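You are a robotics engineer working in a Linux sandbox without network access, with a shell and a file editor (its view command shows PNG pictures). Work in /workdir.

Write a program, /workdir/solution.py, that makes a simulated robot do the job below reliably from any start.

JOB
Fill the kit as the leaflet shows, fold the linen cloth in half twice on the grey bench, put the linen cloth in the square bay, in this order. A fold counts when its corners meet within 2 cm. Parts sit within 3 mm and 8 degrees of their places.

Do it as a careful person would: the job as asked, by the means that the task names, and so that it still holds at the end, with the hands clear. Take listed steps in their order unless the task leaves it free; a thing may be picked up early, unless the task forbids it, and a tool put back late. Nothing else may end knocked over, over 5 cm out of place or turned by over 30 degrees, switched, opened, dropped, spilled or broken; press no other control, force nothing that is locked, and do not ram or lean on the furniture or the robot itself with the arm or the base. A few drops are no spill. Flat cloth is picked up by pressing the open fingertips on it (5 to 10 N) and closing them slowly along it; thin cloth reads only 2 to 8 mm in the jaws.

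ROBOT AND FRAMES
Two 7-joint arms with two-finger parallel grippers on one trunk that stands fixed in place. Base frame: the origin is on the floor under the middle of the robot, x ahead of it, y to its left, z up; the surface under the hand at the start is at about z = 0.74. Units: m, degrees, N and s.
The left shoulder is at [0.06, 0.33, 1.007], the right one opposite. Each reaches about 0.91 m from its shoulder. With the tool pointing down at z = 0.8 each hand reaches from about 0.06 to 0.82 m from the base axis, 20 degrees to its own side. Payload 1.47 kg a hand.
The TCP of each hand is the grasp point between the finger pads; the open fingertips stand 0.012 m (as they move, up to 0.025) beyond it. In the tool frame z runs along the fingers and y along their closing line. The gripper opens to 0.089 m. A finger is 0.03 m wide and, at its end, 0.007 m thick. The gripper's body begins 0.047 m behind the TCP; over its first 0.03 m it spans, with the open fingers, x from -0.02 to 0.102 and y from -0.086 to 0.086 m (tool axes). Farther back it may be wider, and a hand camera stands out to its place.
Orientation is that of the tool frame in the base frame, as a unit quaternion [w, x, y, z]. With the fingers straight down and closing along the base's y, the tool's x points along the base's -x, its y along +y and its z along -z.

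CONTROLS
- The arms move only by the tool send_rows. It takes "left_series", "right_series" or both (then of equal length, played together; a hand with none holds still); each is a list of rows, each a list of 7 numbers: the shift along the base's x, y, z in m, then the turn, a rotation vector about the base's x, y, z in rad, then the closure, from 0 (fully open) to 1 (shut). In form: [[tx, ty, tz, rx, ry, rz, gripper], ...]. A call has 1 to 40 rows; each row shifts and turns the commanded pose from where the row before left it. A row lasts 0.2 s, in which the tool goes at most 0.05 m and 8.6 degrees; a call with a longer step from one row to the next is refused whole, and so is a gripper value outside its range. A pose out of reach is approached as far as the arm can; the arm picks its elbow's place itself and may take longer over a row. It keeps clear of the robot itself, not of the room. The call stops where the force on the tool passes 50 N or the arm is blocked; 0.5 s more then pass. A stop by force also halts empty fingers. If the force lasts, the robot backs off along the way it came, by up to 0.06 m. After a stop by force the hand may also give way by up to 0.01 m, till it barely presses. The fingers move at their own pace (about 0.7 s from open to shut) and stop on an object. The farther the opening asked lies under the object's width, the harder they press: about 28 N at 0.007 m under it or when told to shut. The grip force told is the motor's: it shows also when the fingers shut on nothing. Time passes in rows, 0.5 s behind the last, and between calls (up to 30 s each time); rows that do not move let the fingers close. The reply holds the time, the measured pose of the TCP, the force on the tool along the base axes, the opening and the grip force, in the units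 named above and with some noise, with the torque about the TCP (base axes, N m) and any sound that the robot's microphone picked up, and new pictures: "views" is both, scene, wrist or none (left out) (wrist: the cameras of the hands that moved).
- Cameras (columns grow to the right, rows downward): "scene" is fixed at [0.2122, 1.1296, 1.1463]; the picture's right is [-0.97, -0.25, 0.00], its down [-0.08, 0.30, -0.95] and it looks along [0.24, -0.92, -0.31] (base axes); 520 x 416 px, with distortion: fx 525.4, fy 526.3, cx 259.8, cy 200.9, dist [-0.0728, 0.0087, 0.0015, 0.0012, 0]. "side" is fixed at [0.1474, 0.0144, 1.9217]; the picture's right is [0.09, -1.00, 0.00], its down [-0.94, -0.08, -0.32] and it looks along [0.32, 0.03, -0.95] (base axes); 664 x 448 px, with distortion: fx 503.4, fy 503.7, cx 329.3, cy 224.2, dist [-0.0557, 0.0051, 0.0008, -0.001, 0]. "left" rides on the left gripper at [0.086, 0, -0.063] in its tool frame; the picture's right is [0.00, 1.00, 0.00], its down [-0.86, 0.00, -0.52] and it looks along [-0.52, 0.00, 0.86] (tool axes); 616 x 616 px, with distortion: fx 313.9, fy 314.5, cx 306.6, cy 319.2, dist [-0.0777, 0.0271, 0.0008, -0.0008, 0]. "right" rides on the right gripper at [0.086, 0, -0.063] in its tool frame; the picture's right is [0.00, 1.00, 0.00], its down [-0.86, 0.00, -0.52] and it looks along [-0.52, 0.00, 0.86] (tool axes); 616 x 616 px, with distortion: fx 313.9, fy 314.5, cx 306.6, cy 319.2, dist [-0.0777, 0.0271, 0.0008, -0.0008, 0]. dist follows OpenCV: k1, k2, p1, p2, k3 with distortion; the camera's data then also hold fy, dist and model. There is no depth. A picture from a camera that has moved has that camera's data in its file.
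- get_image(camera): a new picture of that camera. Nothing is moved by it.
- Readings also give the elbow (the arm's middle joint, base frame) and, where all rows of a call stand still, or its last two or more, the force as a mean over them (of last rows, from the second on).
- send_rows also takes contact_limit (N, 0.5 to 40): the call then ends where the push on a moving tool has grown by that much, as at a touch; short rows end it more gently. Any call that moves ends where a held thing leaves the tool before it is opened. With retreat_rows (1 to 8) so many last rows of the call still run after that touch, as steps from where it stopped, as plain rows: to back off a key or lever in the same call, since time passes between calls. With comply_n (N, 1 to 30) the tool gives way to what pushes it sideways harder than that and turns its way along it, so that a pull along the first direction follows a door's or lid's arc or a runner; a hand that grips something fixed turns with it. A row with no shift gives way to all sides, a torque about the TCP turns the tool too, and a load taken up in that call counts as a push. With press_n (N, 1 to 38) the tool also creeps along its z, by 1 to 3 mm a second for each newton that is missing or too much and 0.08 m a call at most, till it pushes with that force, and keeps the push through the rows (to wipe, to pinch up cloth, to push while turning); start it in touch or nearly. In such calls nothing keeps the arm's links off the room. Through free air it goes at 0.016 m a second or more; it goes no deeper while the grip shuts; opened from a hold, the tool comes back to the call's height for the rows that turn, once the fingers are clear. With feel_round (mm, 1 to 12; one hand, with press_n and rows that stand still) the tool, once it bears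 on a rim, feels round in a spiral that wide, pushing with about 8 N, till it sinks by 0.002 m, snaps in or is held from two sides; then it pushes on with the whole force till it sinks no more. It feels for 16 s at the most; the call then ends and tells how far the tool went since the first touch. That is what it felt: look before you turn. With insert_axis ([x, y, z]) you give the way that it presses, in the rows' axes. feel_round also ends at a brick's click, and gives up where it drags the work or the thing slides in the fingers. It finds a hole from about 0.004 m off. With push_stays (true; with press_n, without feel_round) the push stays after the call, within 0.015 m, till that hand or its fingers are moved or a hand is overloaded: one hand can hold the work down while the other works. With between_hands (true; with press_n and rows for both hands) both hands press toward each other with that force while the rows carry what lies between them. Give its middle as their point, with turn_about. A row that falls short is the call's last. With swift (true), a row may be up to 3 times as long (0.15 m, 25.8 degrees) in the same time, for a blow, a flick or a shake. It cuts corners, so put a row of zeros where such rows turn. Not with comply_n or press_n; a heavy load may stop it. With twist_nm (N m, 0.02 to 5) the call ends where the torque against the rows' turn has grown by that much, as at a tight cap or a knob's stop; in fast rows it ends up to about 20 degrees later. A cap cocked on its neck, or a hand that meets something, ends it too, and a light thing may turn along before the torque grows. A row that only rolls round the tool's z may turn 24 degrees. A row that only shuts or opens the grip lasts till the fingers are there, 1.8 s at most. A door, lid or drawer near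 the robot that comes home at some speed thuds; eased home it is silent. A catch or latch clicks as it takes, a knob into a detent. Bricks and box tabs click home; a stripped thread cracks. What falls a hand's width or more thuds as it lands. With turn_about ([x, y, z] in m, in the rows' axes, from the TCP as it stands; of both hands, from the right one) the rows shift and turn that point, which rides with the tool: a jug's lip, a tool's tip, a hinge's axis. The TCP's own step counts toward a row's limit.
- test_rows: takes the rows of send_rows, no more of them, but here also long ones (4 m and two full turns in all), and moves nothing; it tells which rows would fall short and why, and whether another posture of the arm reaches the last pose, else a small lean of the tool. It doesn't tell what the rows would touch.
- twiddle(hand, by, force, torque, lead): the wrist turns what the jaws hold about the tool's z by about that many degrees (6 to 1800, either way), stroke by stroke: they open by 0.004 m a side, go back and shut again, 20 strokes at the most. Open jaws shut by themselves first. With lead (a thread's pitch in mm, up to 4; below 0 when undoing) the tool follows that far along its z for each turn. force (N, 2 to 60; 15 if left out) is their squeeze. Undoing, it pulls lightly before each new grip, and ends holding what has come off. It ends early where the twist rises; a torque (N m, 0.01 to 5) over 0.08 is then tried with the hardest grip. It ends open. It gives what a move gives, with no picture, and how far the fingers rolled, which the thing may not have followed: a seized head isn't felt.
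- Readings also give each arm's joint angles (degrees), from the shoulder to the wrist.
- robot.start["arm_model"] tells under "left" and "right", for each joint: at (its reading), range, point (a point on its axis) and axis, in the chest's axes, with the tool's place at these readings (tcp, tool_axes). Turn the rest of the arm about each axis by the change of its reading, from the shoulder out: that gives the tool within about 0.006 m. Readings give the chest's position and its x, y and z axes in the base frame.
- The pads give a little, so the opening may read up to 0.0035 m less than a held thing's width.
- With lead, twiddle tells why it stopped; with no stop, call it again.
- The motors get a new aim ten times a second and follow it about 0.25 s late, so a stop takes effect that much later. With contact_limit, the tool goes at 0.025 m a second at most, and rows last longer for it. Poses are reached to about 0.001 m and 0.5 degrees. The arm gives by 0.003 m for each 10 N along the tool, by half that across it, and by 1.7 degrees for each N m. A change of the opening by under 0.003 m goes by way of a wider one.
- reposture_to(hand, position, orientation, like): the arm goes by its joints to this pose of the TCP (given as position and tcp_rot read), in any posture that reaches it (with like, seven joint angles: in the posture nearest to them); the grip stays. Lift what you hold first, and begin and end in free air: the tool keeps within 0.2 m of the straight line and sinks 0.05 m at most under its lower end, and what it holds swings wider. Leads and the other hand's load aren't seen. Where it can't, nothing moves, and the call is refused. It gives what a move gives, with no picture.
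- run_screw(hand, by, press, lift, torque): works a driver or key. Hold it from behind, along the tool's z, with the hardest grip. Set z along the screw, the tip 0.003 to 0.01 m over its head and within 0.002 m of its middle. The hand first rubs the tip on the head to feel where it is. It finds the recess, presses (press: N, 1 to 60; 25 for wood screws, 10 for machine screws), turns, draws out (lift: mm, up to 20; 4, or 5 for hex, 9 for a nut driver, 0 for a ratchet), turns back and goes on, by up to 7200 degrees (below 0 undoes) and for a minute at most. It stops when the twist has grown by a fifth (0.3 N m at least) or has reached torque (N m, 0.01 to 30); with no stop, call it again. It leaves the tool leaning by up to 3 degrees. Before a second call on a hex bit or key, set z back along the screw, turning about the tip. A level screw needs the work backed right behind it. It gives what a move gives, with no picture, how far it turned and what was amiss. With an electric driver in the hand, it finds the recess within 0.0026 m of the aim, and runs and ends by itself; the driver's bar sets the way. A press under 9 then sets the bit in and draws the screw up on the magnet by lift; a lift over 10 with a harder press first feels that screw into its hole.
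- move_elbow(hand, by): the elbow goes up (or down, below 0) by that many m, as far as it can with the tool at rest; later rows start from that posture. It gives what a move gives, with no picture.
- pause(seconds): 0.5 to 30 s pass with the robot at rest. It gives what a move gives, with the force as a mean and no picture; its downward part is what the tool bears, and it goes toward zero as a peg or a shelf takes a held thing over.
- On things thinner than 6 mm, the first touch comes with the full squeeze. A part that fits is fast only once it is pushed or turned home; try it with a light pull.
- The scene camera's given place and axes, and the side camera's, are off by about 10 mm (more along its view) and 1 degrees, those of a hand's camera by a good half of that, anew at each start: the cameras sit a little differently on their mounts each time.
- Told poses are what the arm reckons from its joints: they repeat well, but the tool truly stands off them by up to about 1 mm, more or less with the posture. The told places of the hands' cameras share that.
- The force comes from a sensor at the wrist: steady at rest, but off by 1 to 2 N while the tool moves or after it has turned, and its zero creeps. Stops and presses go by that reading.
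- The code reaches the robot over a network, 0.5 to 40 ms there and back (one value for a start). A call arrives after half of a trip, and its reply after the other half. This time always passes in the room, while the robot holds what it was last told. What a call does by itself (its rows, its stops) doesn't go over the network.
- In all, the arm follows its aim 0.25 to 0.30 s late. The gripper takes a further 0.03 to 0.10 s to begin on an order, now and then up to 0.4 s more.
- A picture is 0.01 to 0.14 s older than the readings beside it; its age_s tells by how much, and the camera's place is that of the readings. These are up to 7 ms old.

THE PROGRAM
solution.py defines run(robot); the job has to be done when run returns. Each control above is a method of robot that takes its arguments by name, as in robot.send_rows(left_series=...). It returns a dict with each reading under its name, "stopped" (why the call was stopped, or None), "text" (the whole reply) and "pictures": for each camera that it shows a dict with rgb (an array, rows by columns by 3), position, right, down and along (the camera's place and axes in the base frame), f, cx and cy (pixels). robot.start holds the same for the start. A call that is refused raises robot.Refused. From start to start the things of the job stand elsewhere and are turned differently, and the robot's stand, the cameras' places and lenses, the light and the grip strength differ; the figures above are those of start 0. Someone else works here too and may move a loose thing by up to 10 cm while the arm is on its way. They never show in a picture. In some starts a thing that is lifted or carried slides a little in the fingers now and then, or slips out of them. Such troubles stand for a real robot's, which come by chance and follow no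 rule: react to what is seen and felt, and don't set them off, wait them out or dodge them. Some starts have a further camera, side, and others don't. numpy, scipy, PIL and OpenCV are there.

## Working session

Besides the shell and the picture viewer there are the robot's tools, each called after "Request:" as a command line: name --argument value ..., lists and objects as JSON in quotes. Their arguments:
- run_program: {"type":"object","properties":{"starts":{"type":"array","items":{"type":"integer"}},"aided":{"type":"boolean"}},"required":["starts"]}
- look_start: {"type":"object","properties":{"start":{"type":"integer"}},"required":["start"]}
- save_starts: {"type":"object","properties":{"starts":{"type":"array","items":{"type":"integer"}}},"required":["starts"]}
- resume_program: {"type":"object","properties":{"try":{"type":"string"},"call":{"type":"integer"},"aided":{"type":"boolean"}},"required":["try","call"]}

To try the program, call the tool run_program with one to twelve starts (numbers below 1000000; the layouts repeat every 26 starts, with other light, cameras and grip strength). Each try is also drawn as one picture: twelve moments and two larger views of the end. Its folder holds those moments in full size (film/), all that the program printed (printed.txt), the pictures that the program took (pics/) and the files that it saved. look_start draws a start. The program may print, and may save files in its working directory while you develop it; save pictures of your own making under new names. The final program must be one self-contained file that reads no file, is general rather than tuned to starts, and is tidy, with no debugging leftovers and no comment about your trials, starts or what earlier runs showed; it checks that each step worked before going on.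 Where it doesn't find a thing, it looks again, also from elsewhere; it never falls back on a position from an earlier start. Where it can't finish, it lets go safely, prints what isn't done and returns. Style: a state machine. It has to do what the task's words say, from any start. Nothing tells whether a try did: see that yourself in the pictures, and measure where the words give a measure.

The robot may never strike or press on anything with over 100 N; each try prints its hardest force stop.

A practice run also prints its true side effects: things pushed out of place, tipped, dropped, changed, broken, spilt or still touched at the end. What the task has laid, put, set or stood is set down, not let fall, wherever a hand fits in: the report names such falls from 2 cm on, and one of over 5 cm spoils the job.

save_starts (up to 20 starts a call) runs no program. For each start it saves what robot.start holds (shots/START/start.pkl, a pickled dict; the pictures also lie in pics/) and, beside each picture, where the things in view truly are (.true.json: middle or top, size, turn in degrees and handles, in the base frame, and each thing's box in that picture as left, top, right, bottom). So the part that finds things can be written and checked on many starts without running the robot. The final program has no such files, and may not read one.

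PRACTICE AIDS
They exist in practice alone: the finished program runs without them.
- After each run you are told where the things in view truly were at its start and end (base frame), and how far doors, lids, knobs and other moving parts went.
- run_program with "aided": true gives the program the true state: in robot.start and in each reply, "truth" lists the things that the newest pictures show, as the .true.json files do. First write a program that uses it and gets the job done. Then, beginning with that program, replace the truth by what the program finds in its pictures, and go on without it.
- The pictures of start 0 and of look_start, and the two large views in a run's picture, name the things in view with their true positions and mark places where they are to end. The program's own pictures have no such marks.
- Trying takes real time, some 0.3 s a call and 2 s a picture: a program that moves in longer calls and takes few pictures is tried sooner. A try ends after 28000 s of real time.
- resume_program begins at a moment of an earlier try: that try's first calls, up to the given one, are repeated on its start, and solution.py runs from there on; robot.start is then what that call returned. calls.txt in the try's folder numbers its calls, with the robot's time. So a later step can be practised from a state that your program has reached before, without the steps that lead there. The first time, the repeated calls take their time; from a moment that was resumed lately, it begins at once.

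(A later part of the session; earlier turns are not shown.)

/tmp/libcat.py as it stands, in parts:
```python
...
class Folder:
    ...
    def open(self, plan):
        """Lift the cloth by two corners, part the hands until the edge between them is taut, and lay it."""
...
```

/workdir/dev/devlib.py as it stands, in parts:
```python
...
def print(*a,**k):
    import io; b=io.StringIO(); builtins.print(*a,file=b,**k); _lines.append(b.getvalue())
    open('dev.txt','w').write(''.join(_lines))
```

View /workdir/v/a.png

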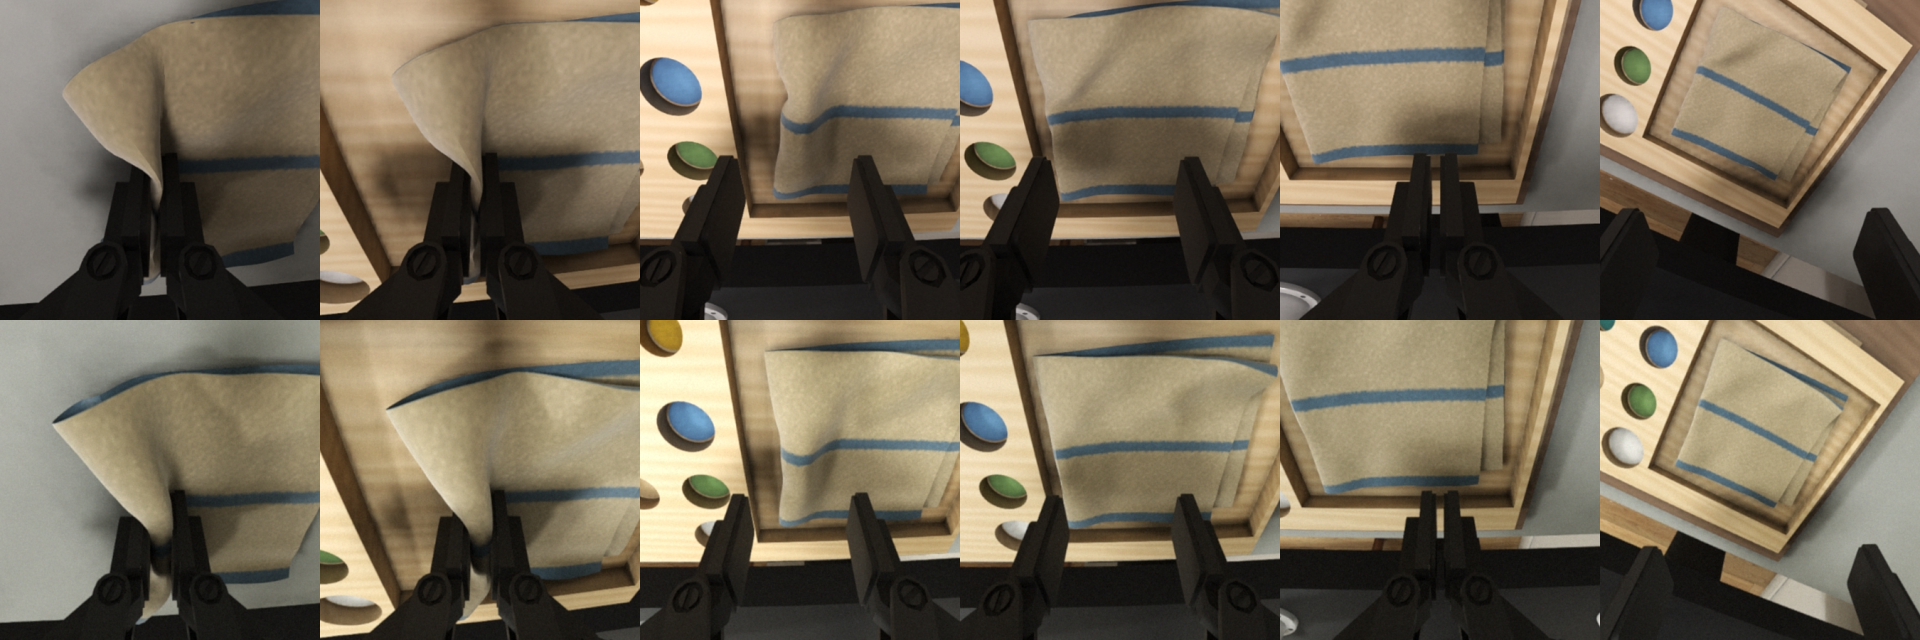

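```bash
cd /workdir && cat > /tmp/sk.py <<'E'
import re,glob,numpy as np
for f in sorted(glob.glob('runs/1[01]*_start*/dev.txt')):
    L=open(f).read().split('\n'); sk=None; st=None
    for l in L:
        m=re.search(r'(\d{4}) skew (-?\d+) true (-?\d+)',l)
        if m: sk=(m[1],int(m[2]),int(m[3])); st=None
        m=re.search(r'STRIP (\d\d) al (-?\d+) bk (-?\d+) (\d\d) al (-?\d+) bk (-?\d+)',l)
        if m: st=m.groups()
        m=re.search(r'PACKET S(\d+) b (\S+) s (\S+) z (\S+)',l)
        if m and sk:
            b,s,z=[np.array(list(map(int,m[i].split(',')))) for i in (2,3,4)]
            o={'1230':[0,1,2,3],'0321':[1,0,3,2],'3012':[2,3,0,1],'2103':[3,2,1,0]}.get(sk[0])
            if o: print(f[5:-8].ljust(12),sk,'d21 %3d d43 %3d d31 %3d'%(b[o[1]]-b[o[0]],b[o[3]]-b[o[2]],b[o[2]]-b[o[0]]),'s',s[o],'z',z[o],'S',m[1])
            else: print(f,sk,m[0])
            sk=None
E
python3 /tmp/sk.py | sort -t, -k3 -n | cut -c1-140
```

```text
111_start38  ('2103', 1, -8) d21 -17 d43   0 d31 -18 s [-15   4   4   8] z [15 18 18 21] S 29
runs/116_start54/dev.txt ('0123', -6, -7) PACKET S24 b 4,-11,2,4 s 0,-3,5,-1 z 18,0,9,7
111_start42  ('1230', -3, -6) d21  -4 d43  -5 d31  -2 s [ 1 -2  1  1] z [ 0  1  1 10] S 12
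111_start27  ('3012', 2, -5) d21   1 d43  -8 d31   6 s [ 1  2 -1 -3] z [ 0  0 10 16] S 17
116_start74  ('1230', -3, -5) d21  -2 d43  -7 d31   5 s [ 3  0  1 -4] z [ 3  3  5 13] S 12
117_start57  ('0321', 1, -3) d21   3 d43   1 d31   6 s [ 0  1  0 -1] z [ 0  3 10 12] S 14
111_start37  ('1230', 2, -2) d21  -1 d43  -7 d31   2 s [ 3 -1  1 -2] z [ 3  3  8 18] S 17
118_start72  ('1230', 2, -2) d21  -5 d43  -3 d31   0 s [ 5  0 -2 -3] z [ 0  2 14 16] S 18
116_start48  ('1230', 6, -1) d21  -2 d43  -7 d31  -2 s [ 0 -3  3  1] z [ 0  2  4 14] S 17
118_start31  ('0321', 2, -1) d21   1 d43   0 d31   4 s [ 1  1  0 -2] z [ 0  7  8 15] S 16
118_start46  ('1230', 2, -1) d21  -5 d43  -2 d31  -1 s [ 2  0  0 -1] z [ 0  1 12 14] S 15
runs/111_start31/dev.txt ('0123', 2, -1) PACKET S7 b 0,0,1,-1 s -1,1,0,-1 z 5,9,10,3
111_start28  ('2103', 0, 0) d21  -1 d43   3 d31  -5 s [-1 -1 -2  3] z [ 4 11  0  1] S 12
111_start50  ('1230', 2, 0) d21  -2 d43  -3 d31  -1 s [ 3  0 -1 -1] z [ 0  3 13 14] S 15
116_start46  ('1230', 4, 0) d21  -3 d43  -2 d31   3 s [ 1 -2  0  0] z [ 0  1 13 14] S 14
117_start64  ('1230', 3, 0) d21   0 d43  -7 d31   2 s [ 1 -1  3 -2] z [ 1  1  2 18] S 18
118_start42  ('1230', 4, 0) d21  -2 d43  -2 d31   2 s [-1  0  2 -2] z [ 0  1  2 13] S 13
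118_start66  ('1230', 0, 0) d21   0 d43  -3 d31   9 s [ 5  0 -1 -4] z [ 0  1  2 12] S 16
111_start31  ('1230', 3, 1) d21   2 d43  -3 d31   1 s [ 0 -1  2  0] z [ 0  0  1 14] S 15
runs/111_start37/dev.txt ('3210', 1, 1) PACKET S15 b 2,-5,3,-1 s 0,1,-2,1 z 0,13,7,3
runs/116_start61/dev.txt ('1032', 9, 1) PACKET S30 b -1,-10,9,2 s 4,-9,1,4 z 4,23,3,6
111_start30  ('1230', 4, 2) d21   0 d43  -1 d31   1 s [ 0 -2  3  0] z [ 2  2  3 13] S 11
113_start64  ('1230', 3, 2) d21   0 d43  -7 d31   6 s [ 0 -1  1 -1] z [ 0  1  1 12] S 13
117_start31  ('1230', 5, 2) d21   2 d43  -3 d31   6 s [ 2  1  0 -3] z [ 0  1  1 13] S 15
117_start69  ('1230', 4, 2) d21  -1 d43  -2 d31   0 s [ 1 -4  3  0] z [ 1  1  3 13] S 13
118_start48  ('1230', 4, 2) d21   0 d43  -5 d31   2 s [ 1  0  1 -2] z [ 1  2  3 12] S 12
118_start57  ('1230', 3, 2) d21  -1 d43  -4 d31   0 s [ 0 -3  2  1] z [ 0  1  1 12] S 13
111_start35  ('2103', -1, 3) d21   5 d43  -2 d31   0 s [ 1  1 -3  0] z [ 8  9 13 31] S 23
113_start61  ('0321', 5, 3) d21   1 d43   8 d31  -7 s [ 4  3 -3 -3] z [ 0  6 19 27] S 28
113_start76  ('1230', 8, 3) d21   2 d43  -4 d31   3 s [ 2  1  0 -3] z [ 3  4 12 15] S 13
116_start75  ('3012', 1, 3) d21   7 d43  17 d31  -6 s [  5  -3  14 -16] z [ 6 21  8  8] S 35
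118_start69  ('1230', 5, 3) d21  -2 d43  -2 d31   0 s [ 2 -1 -1 -1] z [ 0  1  2 11] S 12
111_start49  ('2103', 1, 4) d21   1 d43   1 d31  -1 s [-1  2 -1  0] z [10 12  0  8] S 13
113_start57  ('0321', 7, 4) d21   6 d43   3 d31   5 s [-1 -1  1  2] z [ 0  2  8 12] S 15
116_start69  ('1230', 5, 4) d21   0 d43  -3 d31   2 s [ 1 -3  1  0] z [ 0  1  2 10] S 10
118_start64  ('1230', 5, 4) d21  -1 d43  -3 d31   2 s [ 0 -3  3 -1] z [ 0  1  1 12] S 12
runs/111_start42/dev.txt ('0123', 2, 4) PACKET S73 b 21,-26,-24,30 s -17,-15,3,29 z 8,11,12,0
runs/111_start48/dev.txt ('1032', 3, 4) PACKET S23 b 0,0,3,-3 s 2,1,1,-3 z 3,3,0,22
111_start27  ('1230', 0, 5) d21  -1 d43  -6 d31   1 s [ 0 -4  2  2] z [ 0  2  3 15] S 16
113_start66  ('1230', 5, 5) d21   0 d43  -1 d31   9 s [ 3 -1  0 -3] z [ 0  1  3 15] S 18
117_start66  ('1230', 5, 5) d21   0 d43  -4 d31   8 s [ 6  2 -3 -5] z [ 0  1  3 13] S 17
113_start65  ('0321', 8, 6) d21   1 d43   4 d31   3 s [ 2  0 -3  1] z [ 3  7 13 18] S 17
116_start42  ('0321', 6, 6) d21   5 d43   2 d31   5 s [ 2  1 -1 -1] z [ 0  1  7 14] S 16
runs/111_start50/dev.txt ('3210', 2, 6) PACKET S13 b -4,0,5,-1 s 0,-2,-1,2 z 0,12,0,0
runs/113_start72/dev.txt ('0123', 10, 6) PACKET S4 b 1,-2,2,0 s -1,0,0,1 z 4,5,6,4
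118_start27  ('1230', 2, 7) d21  -3 d43  -9 d31   0 s [ 0 -4  1  3] z [ 2  3  6 13] S 14
113_start65  ('1230', 9, 8) d21   4 d43  -1 d31   5 s [-2 -2  2  2] z [ 0  5 12 15] S 16
runs/116_start31/dev.txt ('0123', 2, 9) PACKET S13 b 1,0,1,-3 s 1,-2,-1,3 z 2,7,12,0
117_start65  ('1230', 12, 11) d21   2 d43  -4 d31   7 s [ 3 -1  2 -5] z [ 2  2  6 20] S 20
116_start65  ('1230', 6, 12) d21  -1 d43  -2 d31   2 s [-1 -4  3  2] z [ 0  3  6 14] S 14
118_start65  ('1230', 7, 12) d21   0 d43  -3 d31   4 s [-1 -2  2  2] z [ 0  3  7 12] S 12
117_start27  ('1230', 10, 15) d21   1 d43  -3 d31   5 s [ 2 -1  2 -2] z [0 1 1 9] S 10
113_start75  ('2103', 27, 27) d21   6 d43  12 d31  -3 s [1 0 0 0] z [4 7 0 0] S 12
```

```bash
cd /workdir && for r in 116 117; do grep -H -e '^   grip' -e '^   in ' -e '^   free' -e '^   ironed' runs/${r}_start*/dev.txt | sed 's/runs.//; s/.dev.txt://' | cut -c1-110; done; cat src/h_cloth.py | sed -n 1,140p
```

```text
117_start27   grip 9.2 F6 S6 b -1,-1,4,-3 s 1,-2,1,0 z 0,0,1,2 y -340 top 30
117_start27   in 8.8 F-0 S18 b 6,1,4,-12 s 1,-3,0,0 z 0,1,1,3 y -68 top 36
117_start27   free 63.2 F0 S17 b 6,1,4,-11 s 1,-2,1,1 z 0,1,1,3 y -69 top 23
117_start27   ironed 54.8 F0 S20 b 6,1,5,-14 s 0,-3,-1,4 z 0,1,1,0 y -61 top 20
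117_start31   grip 4.0 F7 S14 b -2,0,5,-4 s 2,2,-1,-3 z 0,1,1,11 y -341 top 27
117_start31   in 4.0 F0 S19 b 2,2,6,-10 s 1,1,-1,-2 z 0,1,2,12 y -67 top 29
117_start31   free 63.4 F0 S19 b 1,2,6,-10 s 2,2,-1,-1 z 0,1,2,12 y -72 top 25
117_start31   ironed 54.8 F-0 S19 b 2,2,6,-11 s 2,1,-2,0 z 0,1,2,11 y -46 top 21
117_start57   grip 9.2 F7 S11 b -1,-4,1,4 s 0,0,0,0 z 2,0,10,7 y -343 top 32
117_start57   in 8.4 F-0 S24 b 5,2,-14,6 s 0,-2,6,-2 z 2,0,14,6 y -65 top 36
117_start57   free 63.3 F-0 S24 b 5,3,-14,6 s -1,-2,5,-2 z 3,0,15,6 y -68 top 21
117_start57   ironed 54.9 F-0 S27 b 6,4,-17,6 s -2,-3,7,-3 z 3,0,15,6 y -60 top 21
117_start64   grip 3.8 F6 S14 b 2,1,3,-6 s 0,-2,2,1 z 0,1,1,11 y -340 top 28
117_start64   in 3.8 F0 S21 b 6,2,3,-12 s 0,-2,2,0 z 1,2,3,12 y -66 top 30
117_start64   free 63.4 F0 S20 b 5,2,3,-11 s 0,-2,1,0 z 0,1,2,12 y -70 top 24
117_start64   ironed 54.7 F-0 S22 b 6,3,4,-12 s 0,-2,1,2 z 1,1,2,13 y -68 top 16
117_start65   grip 12.5 F6 S7 b -3,-3,3,2 s 3,-2,0,0 z 2,2,5,6 y -342 top 28
117_start65   in 11.9 F-0 S27 b 17,-8,-5,-5 s -4,-1,3,3 z 13,2,6,7 y -68 top 31
117_start65   free 63.4 F-1 S27 b 17,-7,-5,-4 s -6,-1,4,3 z 13,2,6,7 y -69 top 24
117_start65   ironed 54.8 F-0 S27 b 18,-7,-5,-7 s -6,-1,3,3 z 12,2,6,7 y -62 top 19
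117_start66   grip 7.3 F8 S15 b -3,-2,5,0 s 6,2,-3,-5 z 0,0,2,10 y -342 top 29
117_start66   in 4.0 F0 S19 b 4,0,6,-10 s 3,1,-4,-1 z 0,1,2,11 y -69 top 34
117_start66   free 63.7 F0 S17 b 4,0,6,-9 s 4,1,-3,-1 z 0,1,2,10 y -73 top 21
117_start66   ironed 55.1 F0 S19 b 3,0,6,-10 s 4,2,-4,0 z 0,1,2,11 y -68 top 20
117_start69   grip 4.6 F6 S11 b 2,1,2,-4 s 0,-4,2,2 z 0,1,1,9 y -349 top 29
117_start69   in 4.6 F0 S17 b 4,2,3,-10 s 1,-2,1,1 z 0,1,2,10 y -68 top 32
117_start69   free 62.7 F0 S17 b 5,2,3,-9 s 1,-3,1,2 z 0,1,2,10 y -71 top 27
117_start69   ironed 54.7 F0 S21 b 5,2,4,-13 s 0,-3,-1,3 z 0,1,2,11 y -64 top 20
# --------------------------------------------------------------------------
# Seeing the cloth
# --------------------------------------------------------------------------

CLOTH_SIDE = 0.27
CELL = 0.001
MAP_ORIGIN = np.array([BENCH_FRONT + 0.002, BENCH_END + 0.01])
MAP_GRID = level_grid(np.arange(MAP_ORIGIN[0], 0.42, CELL), np.arange(MAP_ORIGIN[1], BAY_Y[1] + 0.006, CELL), 0.0)
TAN_HUE = (0.19, -0.335)
BLUE_HUE = (-0.34, 0.30)


@dataclass
class Corner:
    """A corner of the cloth's outline, with the directions of its two edges."""
    tip: np.ndarray
    edges: np.ndarray  # the bluer one first
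    blue: np.ndarray  # for each edge, how much of it is lined by a stripe
    score: float

    @property
    def inward(self):
        return unit(self.edges.sum(0))

    @property
    def striped(self):
        """How surely a stripe lines just one edge, as it does at two of the cloth's own corners."""
        return float(ramp(self.blue[0], 0.35, 0.7) * ramp(self.blue[1], 0.6, 0.4))


def edge_merit(one, other):
    """How likely two corners of the outline are the ends of one edge; a corner without a stripe is often just a fold."""
    striped = [corner.striped * corner.score ** 0.6 for corner in (one, other)]
    plain = [0.55 * (1.0 - corner.striped) * corner.score ** 3 for corner in (one, other)]
    return np.dot(vec(striped[0], plain[0]), vec(striped[1] + 0.5 * plain[1], plain[1] + 0.5 * striped[1]))


@dataclass
class Box:
    """The smallest rectangle around the cloth's outline."""
    middle: np.ndarray
    back: np.ndarray  # toward the edge that trailed when the cloth was laid
    depth: float
    width: float

    @property
    def across(self):
        return np.cross(self.back, UP)

    def at(self, back, across):
        """The point at these shares of the way from the middle to the sides."""
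        return self.middle + back * self.depth / 2 * self.back + across * self.width / 2 * self.across


def disc(radius):
    return cv2.getStructuringElement(cv2.MORPH_ELLIPSE, (2 * radius + 1,) * 2)


def bench_hue(hues):
    """The least tan of the frequent hues."""
    if len(hues) < 100:
        raise Trouble("the bench does not show")
    tries = hues[::len(hues) // 50]
    counts = np.sum(norm(hues - tries[:, None]) < 0.08, 1)
    frequent = tries[counts > 0.3 * counts.max()]
    best = frequent[np.argmin(frequent @ TAN_HUE)]
    return np.median(hues[norm(hues - best) < 0.15], 0)


class ClothMap:
    """The bay and the bench right of it from above: where it shows, where there is cloth, and where its stripes."""

    def __init__(self, kit, shown, cloth, blue):
        self.kit, self.shown, self.cloth, self.blue = kit, shown, cloth, blue
        mask = cv2.morphologyEx(np.uint8(cloth > 0.5), cv2.MORPH_OPEN, disc(1))
        contours = cv2.findContours(mask, cv2.RETR_EXTERNAL, cv2.CHAIN_APPROX_NONE)[0]
        contour = max(contours, key=cv2.contourArea, default=np.zeros((1, 1, 2), np.int32))
        self.mask = cv2.drawContours(np.zeros_like(mask), [contour], 0, 1, -1)
        self.area = self.mask.sum() * CELL ** 2
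        if self.area < 0.004:
            raise Trouble("the cloth does not show")
        self.outline = self.to_base(contour[:, 0])
        self.middle = self.to_base(np.argwhere(self.mask).mean(0)[::-1])

    @classmethod
    def of_bench(cls, view, kit):
        ground = kit.to_base(MAP_GRID)
        beside_kit = kit.surface(ground, 0.003) <= BOARD_Z
        ground[..., 2] = kit.surface(ground) + 0.001
        shown = beside_kit & (view.sample(view.clear, ground) > 0.99)
        hue = view.sample(view.tones, ground)[..., 1:]
        hue = hue - bench_hue(hue[shown & (ground[..., 2] < BOARD_Z)][::20])
        redder_than_tan = hue @ unit((-TAN_HUE[1], TAN_HUE[0]))
        tan = ramp(hue @ unit(TAN_HUE) / norm(TAN_HUE), 0.25, 0.75)
        tan *= ramp(redder_than_tan, np.where(kit.surface(ground, 0.012) > BENCH_Z, 0.16, 0.5), 0.08)
        blue = ramp(hue @ unit(BLUE_HUE) / norm(BLUE_HUE), 0.2, 0.6)
        return cls(kit, shown, cv2.morphologyEx(np.maximum(tan, blue), cv2.MORPH_CLOSE, disc(2)) * shown, blue * shown)

    @classmethod
    def of_bay(cls, view, empty, kit):
        """Cloth makes the bay darker and less red than it is when empty; a shadow makes it darker and redder."""
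        ground, (x, y, _) = kit.to_base(MAP_GRID + (FLOOR_Z + 0.005) * UP), np.moveaxis(MAP_GRID, -1, 0)
        shown = (view.sample(view.clear, ground) > 0.99) & (abs(x) < KIT_X[1]) & (y > BOARD_Y[0])
        rim = shown & (abs(x) > BAY_X[1] + 0.005) & (y > BAY_Y[0])
        if not rim.any():
            raise Trouble("the bay does not show")
        change = blur((empty.sample(empty.tones, ground) - view.sample(view.tones, ground)) @ np.float32([1.0, 3.0, 0.0]), 2.0)
        cloth = ramp(change - np.median(change[rim]), 0.17, 0.27) * shown
        return cls(kit, shown, cv2.morphologyEx(cloth, cv2.MORPH_OPEN, disc(16)), np.zeros_like(cloth))

    @classmethod
    def agreed(cls, maps):
        """What several maps have in common."""
        looks = np.sum([each.shown for each in maps], 0)
        cloth = np.min([np.where(each.shown, each.cloth, looks > 0) for each in maps], 0)
        return cls(maps[0].kit, looks > 0, cloth, np.sum([each.blue for each in maps], 0) / np.maximum(looks, 1))

    def to_base(self, pixels):
        places = MAP_ORIGIN + CELL * np.asarray(pixels, float)[..., ::-1]
        return self.kit.to_base(np.concatenate([places, np.full_like(places[..., :1], BENCH_Z)], -1))

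    def at(self, image, points):
        return sample(np.float32(image), ((self.kit.from_base(points)[..., :2] - MAP_ORIGIN) / CELL)[..., ::-1])

    def box(self, toward):
        (x, y), size, angle = cv2.minAreaRect(np.float32(self.outline[:, :2]))
        quarters = round(wrap(bearing(toward) - angle) / 90.0)
        return Box(vec(x, y, BENCH_Z), heading(angle + 90.0 * quarters), size[quarters % 2], size[1 - quarters % 2])

    def right_of(self, y):
        """The part that lies right of a line along the kit's x."""
        return ClothMap(self.kit, self.shown, self.mask * (MAP_GRID[..., 1] < y), self.blue)

    def gap(self, point):
        return norm((self.outline - point)[:, :2]).min()

    def lies_flat(self, box, depth, width, slack, share):
        """Whether the cloth fills this share of its box, and that is of this size, or larger by slack at the most."""
        spare = vec(box.depth - depth, box.width - width)
        return self.area > share * box.depth * box.width and spare.min() > -0.015 and spare.max() < slack
```

```bash
cd /workdir && for d in $(grep -l -e '^  arch' -e '^  up ' -e '^  over ' runs/*/dev.txt | sort -V | xargs -n1 dirname); do echo "== $d $(grep -h -e '^ARG' $d/solution.py | cut -c1-150)"; grep -v -e '^CAL' -e '^  !' $d/dev.txt | cut -c1-110 | head -14; done | tail -230
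```

```text
== runs/084_start9 ARG=dict()
  a0.27 156x137 f0.91 PACKET S29 b -9,-6,-3,18 s 4,-4,5,-5 z 7,7,0,3
{}
  at 40.4 S29 b -9,-6,-3,18 s 4,-4,5,-5 z 7,7,0,3 top 27
  shut 2.0 S29 b -9,-6,-3,18 s 3,-4,5,-5 z 7,7,0,3 top 28
  up 2.0 S29 b -9,-6,-3,18 s 4,-4,6,-6 z 6,7,0,3 top 55
00, in run
    job,F,R=resume(robot); F.back=heading(-90); F.last_seen=F.kit.at(0,-0.41,BENCH_Z); F.look(); print(ARG); r
                                                                                                             ~
  File "solution.py", line 2394, in regrip
    R.move(*w); show('down',R,back,FLOOR_Z)
    ~~~~~~^^^^
  File "solution.py", line 283, in move
    return self.rig.play({self: self.rows(self.legs(ways))}, **options)
           ~~~~~~~~~~~~~^^^^^^^^^^^^^^^^^^^^^^^^^^^^^^^^^^^^^^^^^^^^^^^
== runs/091_start9 ARG=dict()
  a0.26 142x140 f0.96 PACKET S14 b 0,-1,3,-1 s 0,-2,2,-1 z 0,1,2,14
{}
  at 29.6 S14 b 0,-1,3,-1 s 0,-2,2,-1 z 0,1,2,14 top 16
  shut 0.4 S13 b -1,-1,3,-1 s 1,-2,2,-1 z 0,1,2,13 top 18
  up 0.4 S13 b -1,-1,2,0 s 1,-1,2,-1 z 0,1,2,13 top 50
,-0.35,BENCH_Z); F.look(); print(ARG); regrip(F,R,**ARG)
                                                                                                             ~
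  File "solution.py", line 2393, in regrip
    R.move(*w); show('down',R,back,FLOOR_Z)
    ~~~~~~^^^^
  File "solution.py", line 283, in move
    return self.rig.play({self: self.rows(self.legs(ways))}, **options)
           ~~~~~~~~~~~~~^^^^^^^^^^^^^^^^^^^^^^^^^^^^^^^^^^^^^^^^^^^^^^^
  File "solution.py", line 364, in play
== runs/092_start9 ARG=dict(tilt=45,op=0.035)
  a0.26 142x139 f0.96 PACKET S14 b 0,-1,3,-1 s 0,-2,2,-1 z 0,1,2,14
{'tilt': 45, 'op': 0.035}
  at 34.8 S14 b 0,-1,3,-1 s 0,-2,2,-1 z 0,1,2,14 top 16
  scooped 34.8 S14 b 0,-1,3,-1 s 0,-2,2,-1 z 0,1,2,14 top 25
  shut 1.6 S14 b 0,0,3,-4 s 0,-2,2,0 z 0,1,2,13 top 25
  up 1.6 S20 b 4,4,4,-12 s 0,-2,0,1 z 1,2,2,13 top 54
  down 1.6 S32 b 10,11,-3,-18 s 4,2,-2,-4 z 2,3,5,14 top 36
  bay 88.8 S31 b 10,11,-4,-18 s 3,2,-2,-3 z 2,3,5,14 top 36
[[-62, -77], [-60, -78], [-58, -63], [-59, -49]]
== runs/094_start9 ARG={}
  a0.26 142x139 f0.96 PACKET S14 b 0,-1,3,-1 s 0,-2,2,-1 z 0,1,2,14
{}
roll -93.80828729716622
  at 34.8 S14 b 0,-1,3,-1 s 0,-2,2,-1 z 0,1,2,14 top 16
  shut 2.0 S15 b 1,0,3,-5 s 1,-1,2,-2 z 0,1,2,14 top 24
  up 1.6 S20 b 3,4,6,-13 s 0,-3,0,3 z 0,1,2,6 top 65
  down 1.6 S36 b 4,9,11,-24 s 0,-2,2,0 z 1,2,3,12 top 46
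  bay 88.4 S35 b 3,8,12,-22 s 0,-2,2,-1 z 1,2,3,13 top 41
[[-72, -63], [-69, -68], [-73, -72], [-74, -38]]
== runs/095_start9 ARG=dict(path=[(-7,0,7,85),(4,0,7,74),(7,7,20,70),(12,12,40,60),(19,7,40,45)])
  a0.26 142x140 f0.96 PACKET S14 b 0,-1,3,-1 s 0,-2,2,-1 z 0,1,2,14
{'path': [(-7, 0, 7, 85), (4, 0, 7, 74), (7, 7, 20, 70), (12, 12, 40, 60), (19, 7, 40, 45)]}
  (4, 0, 7, 74) 74.4 F3 S14 b 0,-1,3,-1 s 0,-2,2,-1 z 0,1,2,14 top 16
  (7, 7, 20, 70) 70.4 F0 S14 b -1,-1,2,0 s 0,-2,2,-1 z 0,1,2,14 top 16
  (12, 12, 40, 60) 60.0 F0 S13 b -1,-1,3,-1 s 1,-1,2,-1 z 0,1,2,13 top 20
  (19, 7, 40, 45) 44.8 F0 S13 b -1,-1,3,-1 s 0,-2,2,-1 z 0,1,2,13 top 23
  shut 10.4 F3 S16 b 2,2,2,-5 s 1,-1,2,-1 z 0,1,2,14 top 20
  up 10.4 F-0 S16 b 3,3,0,-7 s 1,-2,2,-1 z 0,1,1,13 top 62
  down 2.4 F0 S21 b 5,3,4,-12 s 1,-1,1,-2 z 1,2,3,14 top 43
  bay 88.4 F0 S21 b 5,3,4,-12 s 1,-1,1,-1 z 1,2,3,14 top 35
[[-67, -59], [-65, -57], [-67, -58], [-67, -42]]
== runs/096_start9 ARG=dict(path=[(-7,0,7,85),(4,0,7,74),(7,7,20,70),(11,12,40,60),(16,9,42,55),(12,24,45,45)])
  a0.26 142x140 f0.96 PACKET S14 b 0,-1,3,-1 s 0,-2,2,-1 z 0,1,2,14
{'path': [(-7, 0, 7, 85), (4, 0, 7, 74), (7, 7, 20, 70), (11, 12, 40, 60), (16, 9, 42, 55), (12, 24, 45, 45)]}
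  (4, 0, 7, 74) 75.2 F3 S14 b 0,-1,3,-1 s 0,-2,2,-1 z 0,1,2,14 top 16
  (7, 7, 20, 70) 70.4 F0 S14 b 0,-1,3,-1 s 0,-2,2,-1 z 0,1,2,14 top 16
  (11, 12, 40, 60) 60.0 F0 S13 b -1,-1,2,0 s 0,-2,2,-1 z 0,1,2,13 top 19
  (16, 9, 42, 55) 55.2 F0 S13 b -1,-1,2,0 s 0,-2,2,-1 z 0,1,2,13 top 23
  (12, 24, 45, 45) 45.2 F0 S14 b 0,-1,3,-1 s 0,-2,2,-1 z 0,1,2,14 top 16
  shut 0.0 F0 S14 b 0,-1,3,-1 s 0,-2,2,-1 z 0,1,2,14 top 16
  up 0.0 F0 S14 b 0,-1,3,-1 s 0,-2,2,-1 z 0,1,2,14 top 16
  down 0.0 F0 S14 b 0,-1,3,-1 s 0,-2,2,-1 z -16,-15,-14,-2 top 16
  bay 88.8 F0 S14 b 0,-1,3,-1 s 0,-2,2,-1 z -16,-15,-14,-2 top 16
[[-78, -335], [-76, -334], [-79, -338], [-77, -334]]
== runs/097_start9 ARG=dict(path=[(-7,0,7,85),(4,0,7,74),(7,7,20,70),(11,13,45,45),(11,13,45,25),(11,13,45,8),(12,6,45,8)])
  a0.26 142x140 f0.96 PACKET S14 b 0,-1,3,-1 s 0,-2,2,-1 z 0,1,2,14
{'path': [(-7, 0, 7, 85), (4, 0, 7, 74), (7, 7, 20, 70), (11, 13, 45, 45), (11, 13, 45, 25), (11, 13, 45, 8), 
  (4, 0, 7, 74) 74.4 F3 S13 b 0,-1,3,-1 s 0,-2,2,-1 z 0,1,2,13 top 16
  (7, 7, 20, 70) 70.4 F0 S14 b -1,-1,3,-1 s 1,-1,2,-1 z 0,1,2,14 top 16
  (11, 13, 45, 45) 45.2 F0 S13 b -1,-1,2,0 s 1,-1,2,-1 z 0,1,2,13 top 17
  (11, 13, 45, 25) 24.8 F0 S13 b -1,-1,2,0 s 1,-1,2,-1 z 0,1,2,13 top 17
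  (11, 13, 45, 8) 7.6 F0 S13 b -1,-1,2,0 s 1,-1,2,-1 z 0,1,2,13 top 16
  (12, 6, 45, 8) 7.6 F0 S13 b -1,-2,3,-1 s 1,-1,2,-1 z 0,1,2,13 top 16
  shut 3.6 F1 S13 b -1,-1,2,0 s 1,-2,2,-1 z 0,1,2,13 top 15
  up 3.6 F0 S13 b -1,-1,2,0 s 0,-2,2,-1 z 0,1,2,13 top 55
  down 3.6 F-0 S14 b -2,-1,1,2 s 1,-1,2,-2 z 1,2,3,14 top 37
  bay 88.8 F0 S13 b -1,-2,2,1 s 1,-1,2,-2 z 1,2,3,14 top 32
[[-60, -60], [-58, -59], [-61, -63], [-57, -62]]
== runs/103_start18 ARG=dict(L=55,steps=(45,35,25,12,1))
  a0.28 148x144 f0.95 PACKET S25 b -11,-12,13,11 s 3,0,-2,-1 z 1,2,0,7
L 55 pin z 3.3476195682925445
  45 44.1 F5 z24.8 S24 b -11,-12,12,10 s 3,0,-1,-1 z 1,2,0,7 top 19
  35 34.3 F4 z26.0 S25 b -11,-12,13,10 s 3,0,-1,-1 z 1,2,0,7 top 25
  25 24.8 F4 z26.7 S24 b -10,-12,12,9 s 3,0,-1,-1 z 1,2,0,7 top 27
  12 13.6 F3 z26.9 S24 b -10,-12,12,9 s 3,0,-1,-1 z 1,2,0,7 top 27
  1 12.3 F4 z27.3 S24 b -10,-12,12,9 s 3,0,-1,-1 z 1,2,0,7 top 28
  up 12.3 F1 z77.3 S20 b -8,-10,10,8 s 2,-1,0,0 z 0,1,0,6 top 77
  down 12.3 F0 z32.3 S18 b -7,-9,9,7 s 2,-1,0,-1 z 1,2,0,10 top 32
  free 70.3 F1 z92.3 S18 b -7,-9,10,6 s 2,-1,0,-2 z 1,2,0,9 top 21
== runs/106_start12 ARG=dict()
  a0.26 140x142 f0.96 PACKET S14 b 1,1,1,-4 s 0,-3,2,0 z 0,1,1,13
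  pin 2.8 63.2 F0,5 t298.0 S14 b 2,2,1,-4 s 0,-3,2,0 z 0,1,1,13
   51.6 F3,4 t299.2 S14 b 1,1,1,-3 s -1,-3,2,0 z 0,1,1,13
   42.0 F4,5 t300.4 S14 b 1,2,1,-5 s -1,-3,2,0 z 0,1,1,13
   30.0 F4,5 t302.1 S15 b 2,2,1,-5 s 0,-3,2,1 z 0,1,1,13
   21.2 F4,5 t303.3 S15 b 2,3,2,-6 s 0,-2,3,1 z 0,1,1,13
   12.4 F3,4 t304.5 S16 b 3,3,3,-8 s 1,-2,3,0 z 0,1,1,13
  shut 10.4 F2,5 t305.7 S16 b 3,3,3,-8 s 0,-2,3,0 z 0,1,1,13
  up 3.6 F1,-0 t308.9 S17 b 5,3,2,-9 s -2,-3,3,2 z 0,1,1,9
  in 3.6 F1,2 t316.5 S25 b 8,3,2,-12 s -2,-3,4,0 z 0,1,1,14
  free 54.8 F1,0 t320.7 S25 b 8,2,2,-12 s -2,-3,3,1 z 0,1,1,14
== runs/107_start12 ARG=dict(drop=0.0012,force=8.0)
  a0.26 139x142 f0.96 PACKET S14 b 1,1,1,-4 s 0,-3,2,0 z 0,1,1,13
  pin 1.9 63.6 F0,8 t298.1 S14 b 1,1,1,-4 s -1,-3,3,1 z 0,1,1,13
   52.8 F0,7 t299.3 S14 b 2,2,1,-3 s -1,-3,2,0 z 0,1,1,13
   41.2 F1,6 t301.1 S14 b 2,2,1,-3 s -1,-3,3,1 z 0,1,1,13
   31.2 F2,5 t302.3 S14 b 2,2,1,-3 s -1,-3,3,1 z 0,1,1,13
   20.8 F2,7 t303.5 S14 b 1,2,1,-3 s 0,-2,2,1 z 0,1,1,13
   12.8 F3,5 t304.7 S14 b 1,1,1,-3 s -1,-3,2,0 z 0,1,1,13
  shut 4.0 F3,7 t305.9 S15 b 2,2,2,-6 s 0,-2,3,0 z 0,1,1,13
  up 4.0 F1,-0 t309.1 S15 b 2,3,2,-8 s -1,-4,2,2 z 0,0,1,9
  in 4.0 F1,0 t316.7 S20 b 4,2,4,-10 s 0,-2,2,0 z 0,1,2,14
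  free 54.8 F1,-0 t320.9 S20 b 4,2,4,-11 s 0,-2,2,0 z 0,1,2,13
== runs/109_start29 
  start F-1 z 0,0,0,14 c3 0,0 c0 0,0 top 14
  swept F-0 z 0,0,0,3 c3 17,0 c0 0,0 top 12
  up F-0 z 0,0,0,9 c3 12,0 c0 0,0 top 13
  pressed F7 z 0,0,0,-1 c3 18,0 c0 0,-1 top 12
  up F-0 z 0,0,0,8 c3 15,0 c0 0,-1 top 12
  later F-1 z 0,0,0,8 c3 15,0 c0 0,-1 top 12
== runs/112_start48 ARG=[(0.008,-0.004,0),(0.006,0.0,6)]
  a0.26 137x143 f0.96 PACKET S23 b 0,0,3,-3 s 2,1,1,-3 z 3,3,0,22
  start F-0 S23 b 0,0,3,-3 s 2,1,1,-3 z 3,3,0,22 top 22
  swept F-0 S8 b -1,-1,2,-1 s 1,-2,-2,3 z 1,1,0,6 top 13
  up F-0 S17 b -1,-1,3,-2 s 2,-1,-1,0 z 1,1,0,16 top 16
  swept F-0 S6 b 0,-1,2,0 s 1,-2,-2,3 z 1,1,0,2 top 13
  pressed F6 S7 b 1,-2,2,-1 s 1,-2,-2,4 z 0,0,-1,1 top 13
  up F-0 S15 b 0,-1,2,-1 s 2,-2,-1,0 z 1,1,0,15 top 15
== runs/114_start66 ARG=dict()
  a0.26 140x143 f0.96 PACKET S15 b -4,-5,4,4 s 3,-1,0,-2 z 0,1,1,12
  pin 64.4 F7 S15 b -4,-4,5,4 s 3,-1,0,-2 z 0,1,1,12 len 105,105,114,114 y -334 top 14
  arch 9.2 F8 S14 b -3,-3,3,2 s 3,-1,0,-3 z 0,1,1,12 len 81,81,87,86 y -337 top 30
  up 5.3 F0 S12 b -3,-3,1,4 s 2,-1,0,-3 z 0,1,1,8 len 78,77,80,78 y -275 top 79
  over 5.3 F0 S11 b 1,-4,1,3 s 2,-1,1,-2 z 0,1,2,10 len 79,75,79,78 y -70 top 57
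  in 5.3 F0 S13 b 0,-4,1,2 s 2,0,1,-3 z 0,1,2,12 len 84,80,85,86 y -51 top 35
  pressed 2 5.3 F6 S14 b 0,-4,1,2 s 3,0,1,-3 z 0,1,2,12 len 84,80,85,86 y -50 top 32
  open 64.7 F9 S13 b 1,-3,1,2 s 2,0,0,-3 z 0,1,2,12 len 115,112,116,118 y -53 top 27
  free 63.4 F-0 S13 b 1,-3,1,3 s 2,0,1,-3 z 0,1,2,12 len 138,134,137,133 y -53 top 27
  end 88.8 F-0 S13 b 1,-3,1,3 s 2,0,1,-3 z 0,1,2,12 len 147,145,145,136 y -53 top 27
```

```bash
cd /workdir && for r in 108 110 111 113 115 116; do for d in runs/${r}_start*; do awk -v n=${d#runs/} '/PACKET/{p=$0} /^   (grip|in|free) /{g=g"\n      "$0} /FINAL/{sub(/.*PACKET/,"",p); f=$0; sub(/.*FINAL/,"",f); print n, p, " ->", f g; g=""}' $d/dev.txt; done; done | cut -c1-160; cat runs/115*/dev.txt | cut -c1-120; sed -n 1,110p src/b_motion.py | grep -n -e '^def ' -e '^[A-Z]'
```

```text
108_start26  S15 b -3,-3,8,-2 s 1,-1,1,-2 z 0,3,8,15  ->  S20 b 4,2,6,-12 s 0,-2,1,0 z 1,3,8,14 at -64,-59
108_start29  S12 b 2,-2,2,-3 s 1,-3,2,0 z 1,2,7,12  ->  S18 b 7,2,0,-8 s 0,-4,1,2 z 2,3,8,12 at -50,-64
108_start31  S22 b -5,-7,1,10 s 3,2,-4,-2 z 1,1,18,15  ->  S23 b -6,-4,-1,9 s 5,3,-4,-2 z 2,2,18,18 at -63,-36
108_start37  S25 b 7,5,-1,-11 s 4,5,-1,-7 z 5,0,24,3  ->  S29 b 9,6,-8,-6 s 3,4,2,-8 z 4,1,26,5 at -61,-54
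108_start42  S14 b 3,0,0,-3 s 1,-1,1,-1 z 0,1,1,12  ->  S19 b 6,2,1,-9 s 1,-2,1,1 z 1,2,2,12 at -54,-63
108_start43  S14 b 1,-6,8,-2 s 5,-1,-3,-1 z 0,1,1,10  ->  S18 b 5,-3,7,-8 s 4,-2,-2,-1 z 1,2,2,12 at -66,-58
108_start47  S13 b 0,-1,3,-1 s 1,0,1,-1 z 0,1,1,13  ->  S20 b 5,2,6,-12 s 0,0,0,0 z 1,2,2,13 at -67,-59
108_start48  S33 b 2,-13,17,-7 s 4,-7,-4,6 z 0,18,5,4  ->  S30 b 7,-14,13,-7 s 3,-5,-4,5 z 1,19,7,4 at -60,-56
111_start27  S16 b 1,0,2,-4 s 0,-4,2,2 z 0,2,3,15  ->  S17 b 3,2,3,-7 s 1,-4,1,1 z 1,3,3,15 at -67,-85
111_start27  S17 b 5,-3,-1,0 s -1,-3,1,2 z 10,16,0,0  ->  S23 b 3,-7,3,2 s 0,-1,0,1 z 5,22,1,2 at -66,-85
111_start28  S12 b 0,-3,1,2 s 3,-2,-1,-1 z 1,0,11,4  ->  S25 b 2,2,-7,2 s 2,-4,6,-4 z 2,1,23,5 at -64,-86
111_start30  S11 b 0,0,1,0 s 0,-2,3,0 z 2,2,3,13  ->  S22 b 3,2,3,-7 s 1,-2,2,0 z 1,2,3,21 at -61,-85
111_start31  S15 b 0,2,1,-2 s 0,-1,2,0 z 0,0,1,14  ->  S24 b 2,2,2,-6 s 1,-1,2,-1 z 1,2,3,24 at -64,-86
111_start31  S7 b 0,0,1,-1 s -1,1,0,-1 z 5,9,10,3  ->  S8 b 0,-1,0,0 s -1,1,1,0 z 4,10,11,3 at -69,-85
111_start35  S23 b -3,-1,4,-1 s 0,-3,1,1 z 31,13,9,8  ->  S17 b -8,3,4,0 s 6,-1,-3,-3 z 18,14,10,9 at -62,-83
111_start37  S17 b 1,0,3,-4 s 3,-1,1,-2 z 3,3,8,18  ->  S25 b 3,3,3,-8 s 3,-2,2,-3 z 2,3,5,24 at -65,-86
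111_start37  S15 b 2,-5,3,-1 s 0,1,-2,1 z 0,13,7,3  ->  S15 b 3,-7,2,2 s -1,1,0,0 z 1,12,5,4 at -63,-85
111_start42  S12 b 3,-1,1,-4 s 1,-2,1,1 z 0,1,1,10  ->  S17 b 0,0,0,0 s 1,-4,4,0 z 0,2,6,17 at -54,-89
111_start48  S23 b 0,0,3,-3 s 2,1,1,-3 z 3,3,0,22  ->  S22 b 3,3,3,-8 s 2,-1,0,0 z 4,3,1,20 at -64,-86
111_start49  S13 b 0,-1,1,0 s 0,-1,2,-1 z 8,0,12,10  ->  S13 b 2,2,-5,2 s 1,-2,2,-1 z 4,1,12,5 at -66,-88
111_start50  S15 b 2,0,1,-2 s 3,0,-1,-1 z 0,3,13,14  ->  S16 b 2,2,2,-5 s 3,-1,-1,0 z 1,4,14,15 at -62,-87
111_start50  S13 b -4,0,5,-1 s 0,-2,-1,2 z 0,12,0,0  ->  S19 b 2,-7,2,1 s -2,1,0,0 z 1,17,2,1 at -64,-86
113_start57  S12 b 2,-4,3,-1 s -2,-1,1,2 z 1,0,9,6  ->  S19 b 5,2,-8,2 s -3,-2,6,1 z 3,1,15,7 at -65,-55
113_start57  S12 b 2,-4,3,-1 s -2,-1,1,2 z 1,0,9,6  ->  S19 b 5,2,-8,2 s -3,-2,6,1 z 3,1,15,7 at -65,-55
113_start61  S15 b -1,-1,2,1 s 1,1,-2,-1 z 5,0,14,5  ->  S25 b 5,6,-14,5 s -1,0,5,-3 z 7,1,15,7 at -68,-59
113_start61  S15 b -1,-1,2,1 s 1,1,-2,-1 z 5,0,14,5  ->  S25 b 5,6,-14,5 s -1,0,5,-3 z 7,1,15,7 at -68,-59
113_start64  S11 b -2,-1,4,-2 s 0,-1,0,2 z 0,0,1,10  ->  S21 b 6,1,6,-12 s 1,-1,-1,2 z 1,2,3,12 at -68,-57
113_start64  S11 b -2,-1,4,-2 s 0,-1,0,2 z 0,0,1,10  ->  S21 b 6,1,6,-12 s 1,-1,-1,2 z 1,2,3,12 at -68,-57
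113_start65  S11 b -1,-4,4,2 s 0,1,2,-3 z 1,1,8,4  ->  S11 b -1,3,-3,1 s 0,-2,3,-2 z 4,4,12,5 at -68,-43
113_start65  S11 b -1,-4,4,2 s 0,1,2,-3 z 1,1,8,4  ->  S11 b -1,3,-3,1 s 0,-2,3,-2 z 4,4,12,5 at -68,-43
113_start66  S15 b -4,-5,4,4 s 3,-1,0,-2 z 0,1,1,12  ->  S33 b 10,4,8,-21 s 2,-1,-3,2 z 2,3,3,12 at -59,-76
113_start66  S15 b -4,-5,4,4 s 3,-1,0,-2 z 0,1,1,12  ->  S33 b 10,4,8,-21 s 2,-1,-3,2 z 2,3,3,12 at -59,-76
113_start72  S4 b 1,-2,2,0 s -1,-1,1,1 z 2,3,3,2  ->  S12 b -2,-4,-2,8 s 0,0,2,-1 z 4,4,5,3 at -67,-48
113_start72  S4 b 1,-2,2,0 s -1,-1,1,1 z 2,3,3,2  ->  S12 b -2,-4,-2,8 s 0,0,2,-1 z 4,4,5,3 at -67,-48
113_start75  S12 b 6,-6,4,-3 s -1,-1,0,1 z 0,0,4,4  ->  S21 b 8,6,-11,-2 s -2,-4,6,0 z 5,1,9,6 at -70,-54
113_start75  S12 b 6,-6,4,-3 s -1,-1,0,1 z 0,0,4,4  ->  S21 b 8,6,-11,-2 s -2,-4,6,0 z 5,1,9,6 at -70,-54
116_start31  S8 b 1,-1,0,-1 s 0,-1,0,2 z 2,4,8,0  ->  S20 b 6,2,-13,5 s -1,-4,3,1 z 5,9,8,1 at -68,-62
116_start42  S14 b 0,-6,5,1 s 0,0,1,-1 z 1,0,8,4  ->  S37 b -5,21,-12,-6 s 2,-9,6,2 z 2,1,9,5 at -64,-61
116_start46  S12 b -1,-3,2,1 s 1,-3,1,2 z 0,1,9,11  ->  S13 b 4,-2,3,-4 s 1,-2,0,1 z 2,3,11,12 at -60,-42
116_start48  S13 b 3,1,1,-4 s -1,-3,2,2 z 0,1,2,11  ->  S21 b 6,3,4,-12 s 0,-2,2,1 z 2,3,4,13 at -57,-54
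116_start61  S16 b -3,-5,7,0 s 1,0,-2,1 z 3,13,2,4  ->  S27 b 6,-17,7,5 s -1,4,-4,0 z 5,15,6,7 at -62,-68
116_start65  S12 b 0,-1,1,1 s -2,-5,4,3 z 0,1,3,11  ->  S20 b 4,2,5,-11 s -1,-5,1,4 z 1,3,5,14 at -60,-62
116_start74  S8 b -1,-3,5,0 s 1,-1,0,0 z 2,2,3,4  ->  S22 b 5,1,7,-14 s 0,-1,-2,4 z 3,4,5,3 at -62,-64
  a0.26 139x142 f0.97 PACKET S15 b -4,-5,4,4 s 3,-1,0,-2 z 0,1,1,12
  free 63.4 F0 S14 b 0,-4,1,2 s 3,-1,2,-3 z 0,1,2,12 len 139,135,139,135 y -64 top 26
allows [np.True_, np.True_, np.True_, np.True_, np.True_, np.True_]
  pinned 8.3 F7 S14 b 0,-4,0,2 s 2,-1,1,-4 z 0,1,2,12 len 70,66,70,73 y -63 top 26
  iron 32.7 F6 S14 b 1,-4,1,2 s 2,0,1,-4 z 0,1,2,12 len 81,77,81,84 y -62 top 23
  iron 68.3 F7 S13 b 1,-2,2,0 s 2,-1,0,-3 z 0,1,2,12 len 91,88,92,92 y -53 top 25
  free 70.0 F0 S13 b 1,-2,2,-1 s 3,0,1,-2 z 0,1,2,12 len 117,114,116,108 y -51 top 25
  end 88.8 F0 S13 b 1,-2,2,-1 s 3,0,1,-2 z 0,1,2,12 len 146,144,144,133 y -51 top 25
5:FULL_OPENING = 0.0887
6:TIP_BEYOND_TCP = 0.025
7:WRIST_BEHIND_TCP = 0.247
8:WRIST_OFFSET = 0.076
10:WRIST_RANGE = {"left": (0.165, 0.640), "right": (0.215, 0.640)}
11:UPPER_ARM, FOREARM = 0.298, 0.351
12:ROW_SHIFT = 0.04
13:ROW_TURN = 8.0
14:ROWS_PER_CALL = 40
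17:def closure_for(opening):
21:def tip_beyond(opening):
26:def gripper_boxes(opening):
40:def gripper_points(position, frame, opening):
```

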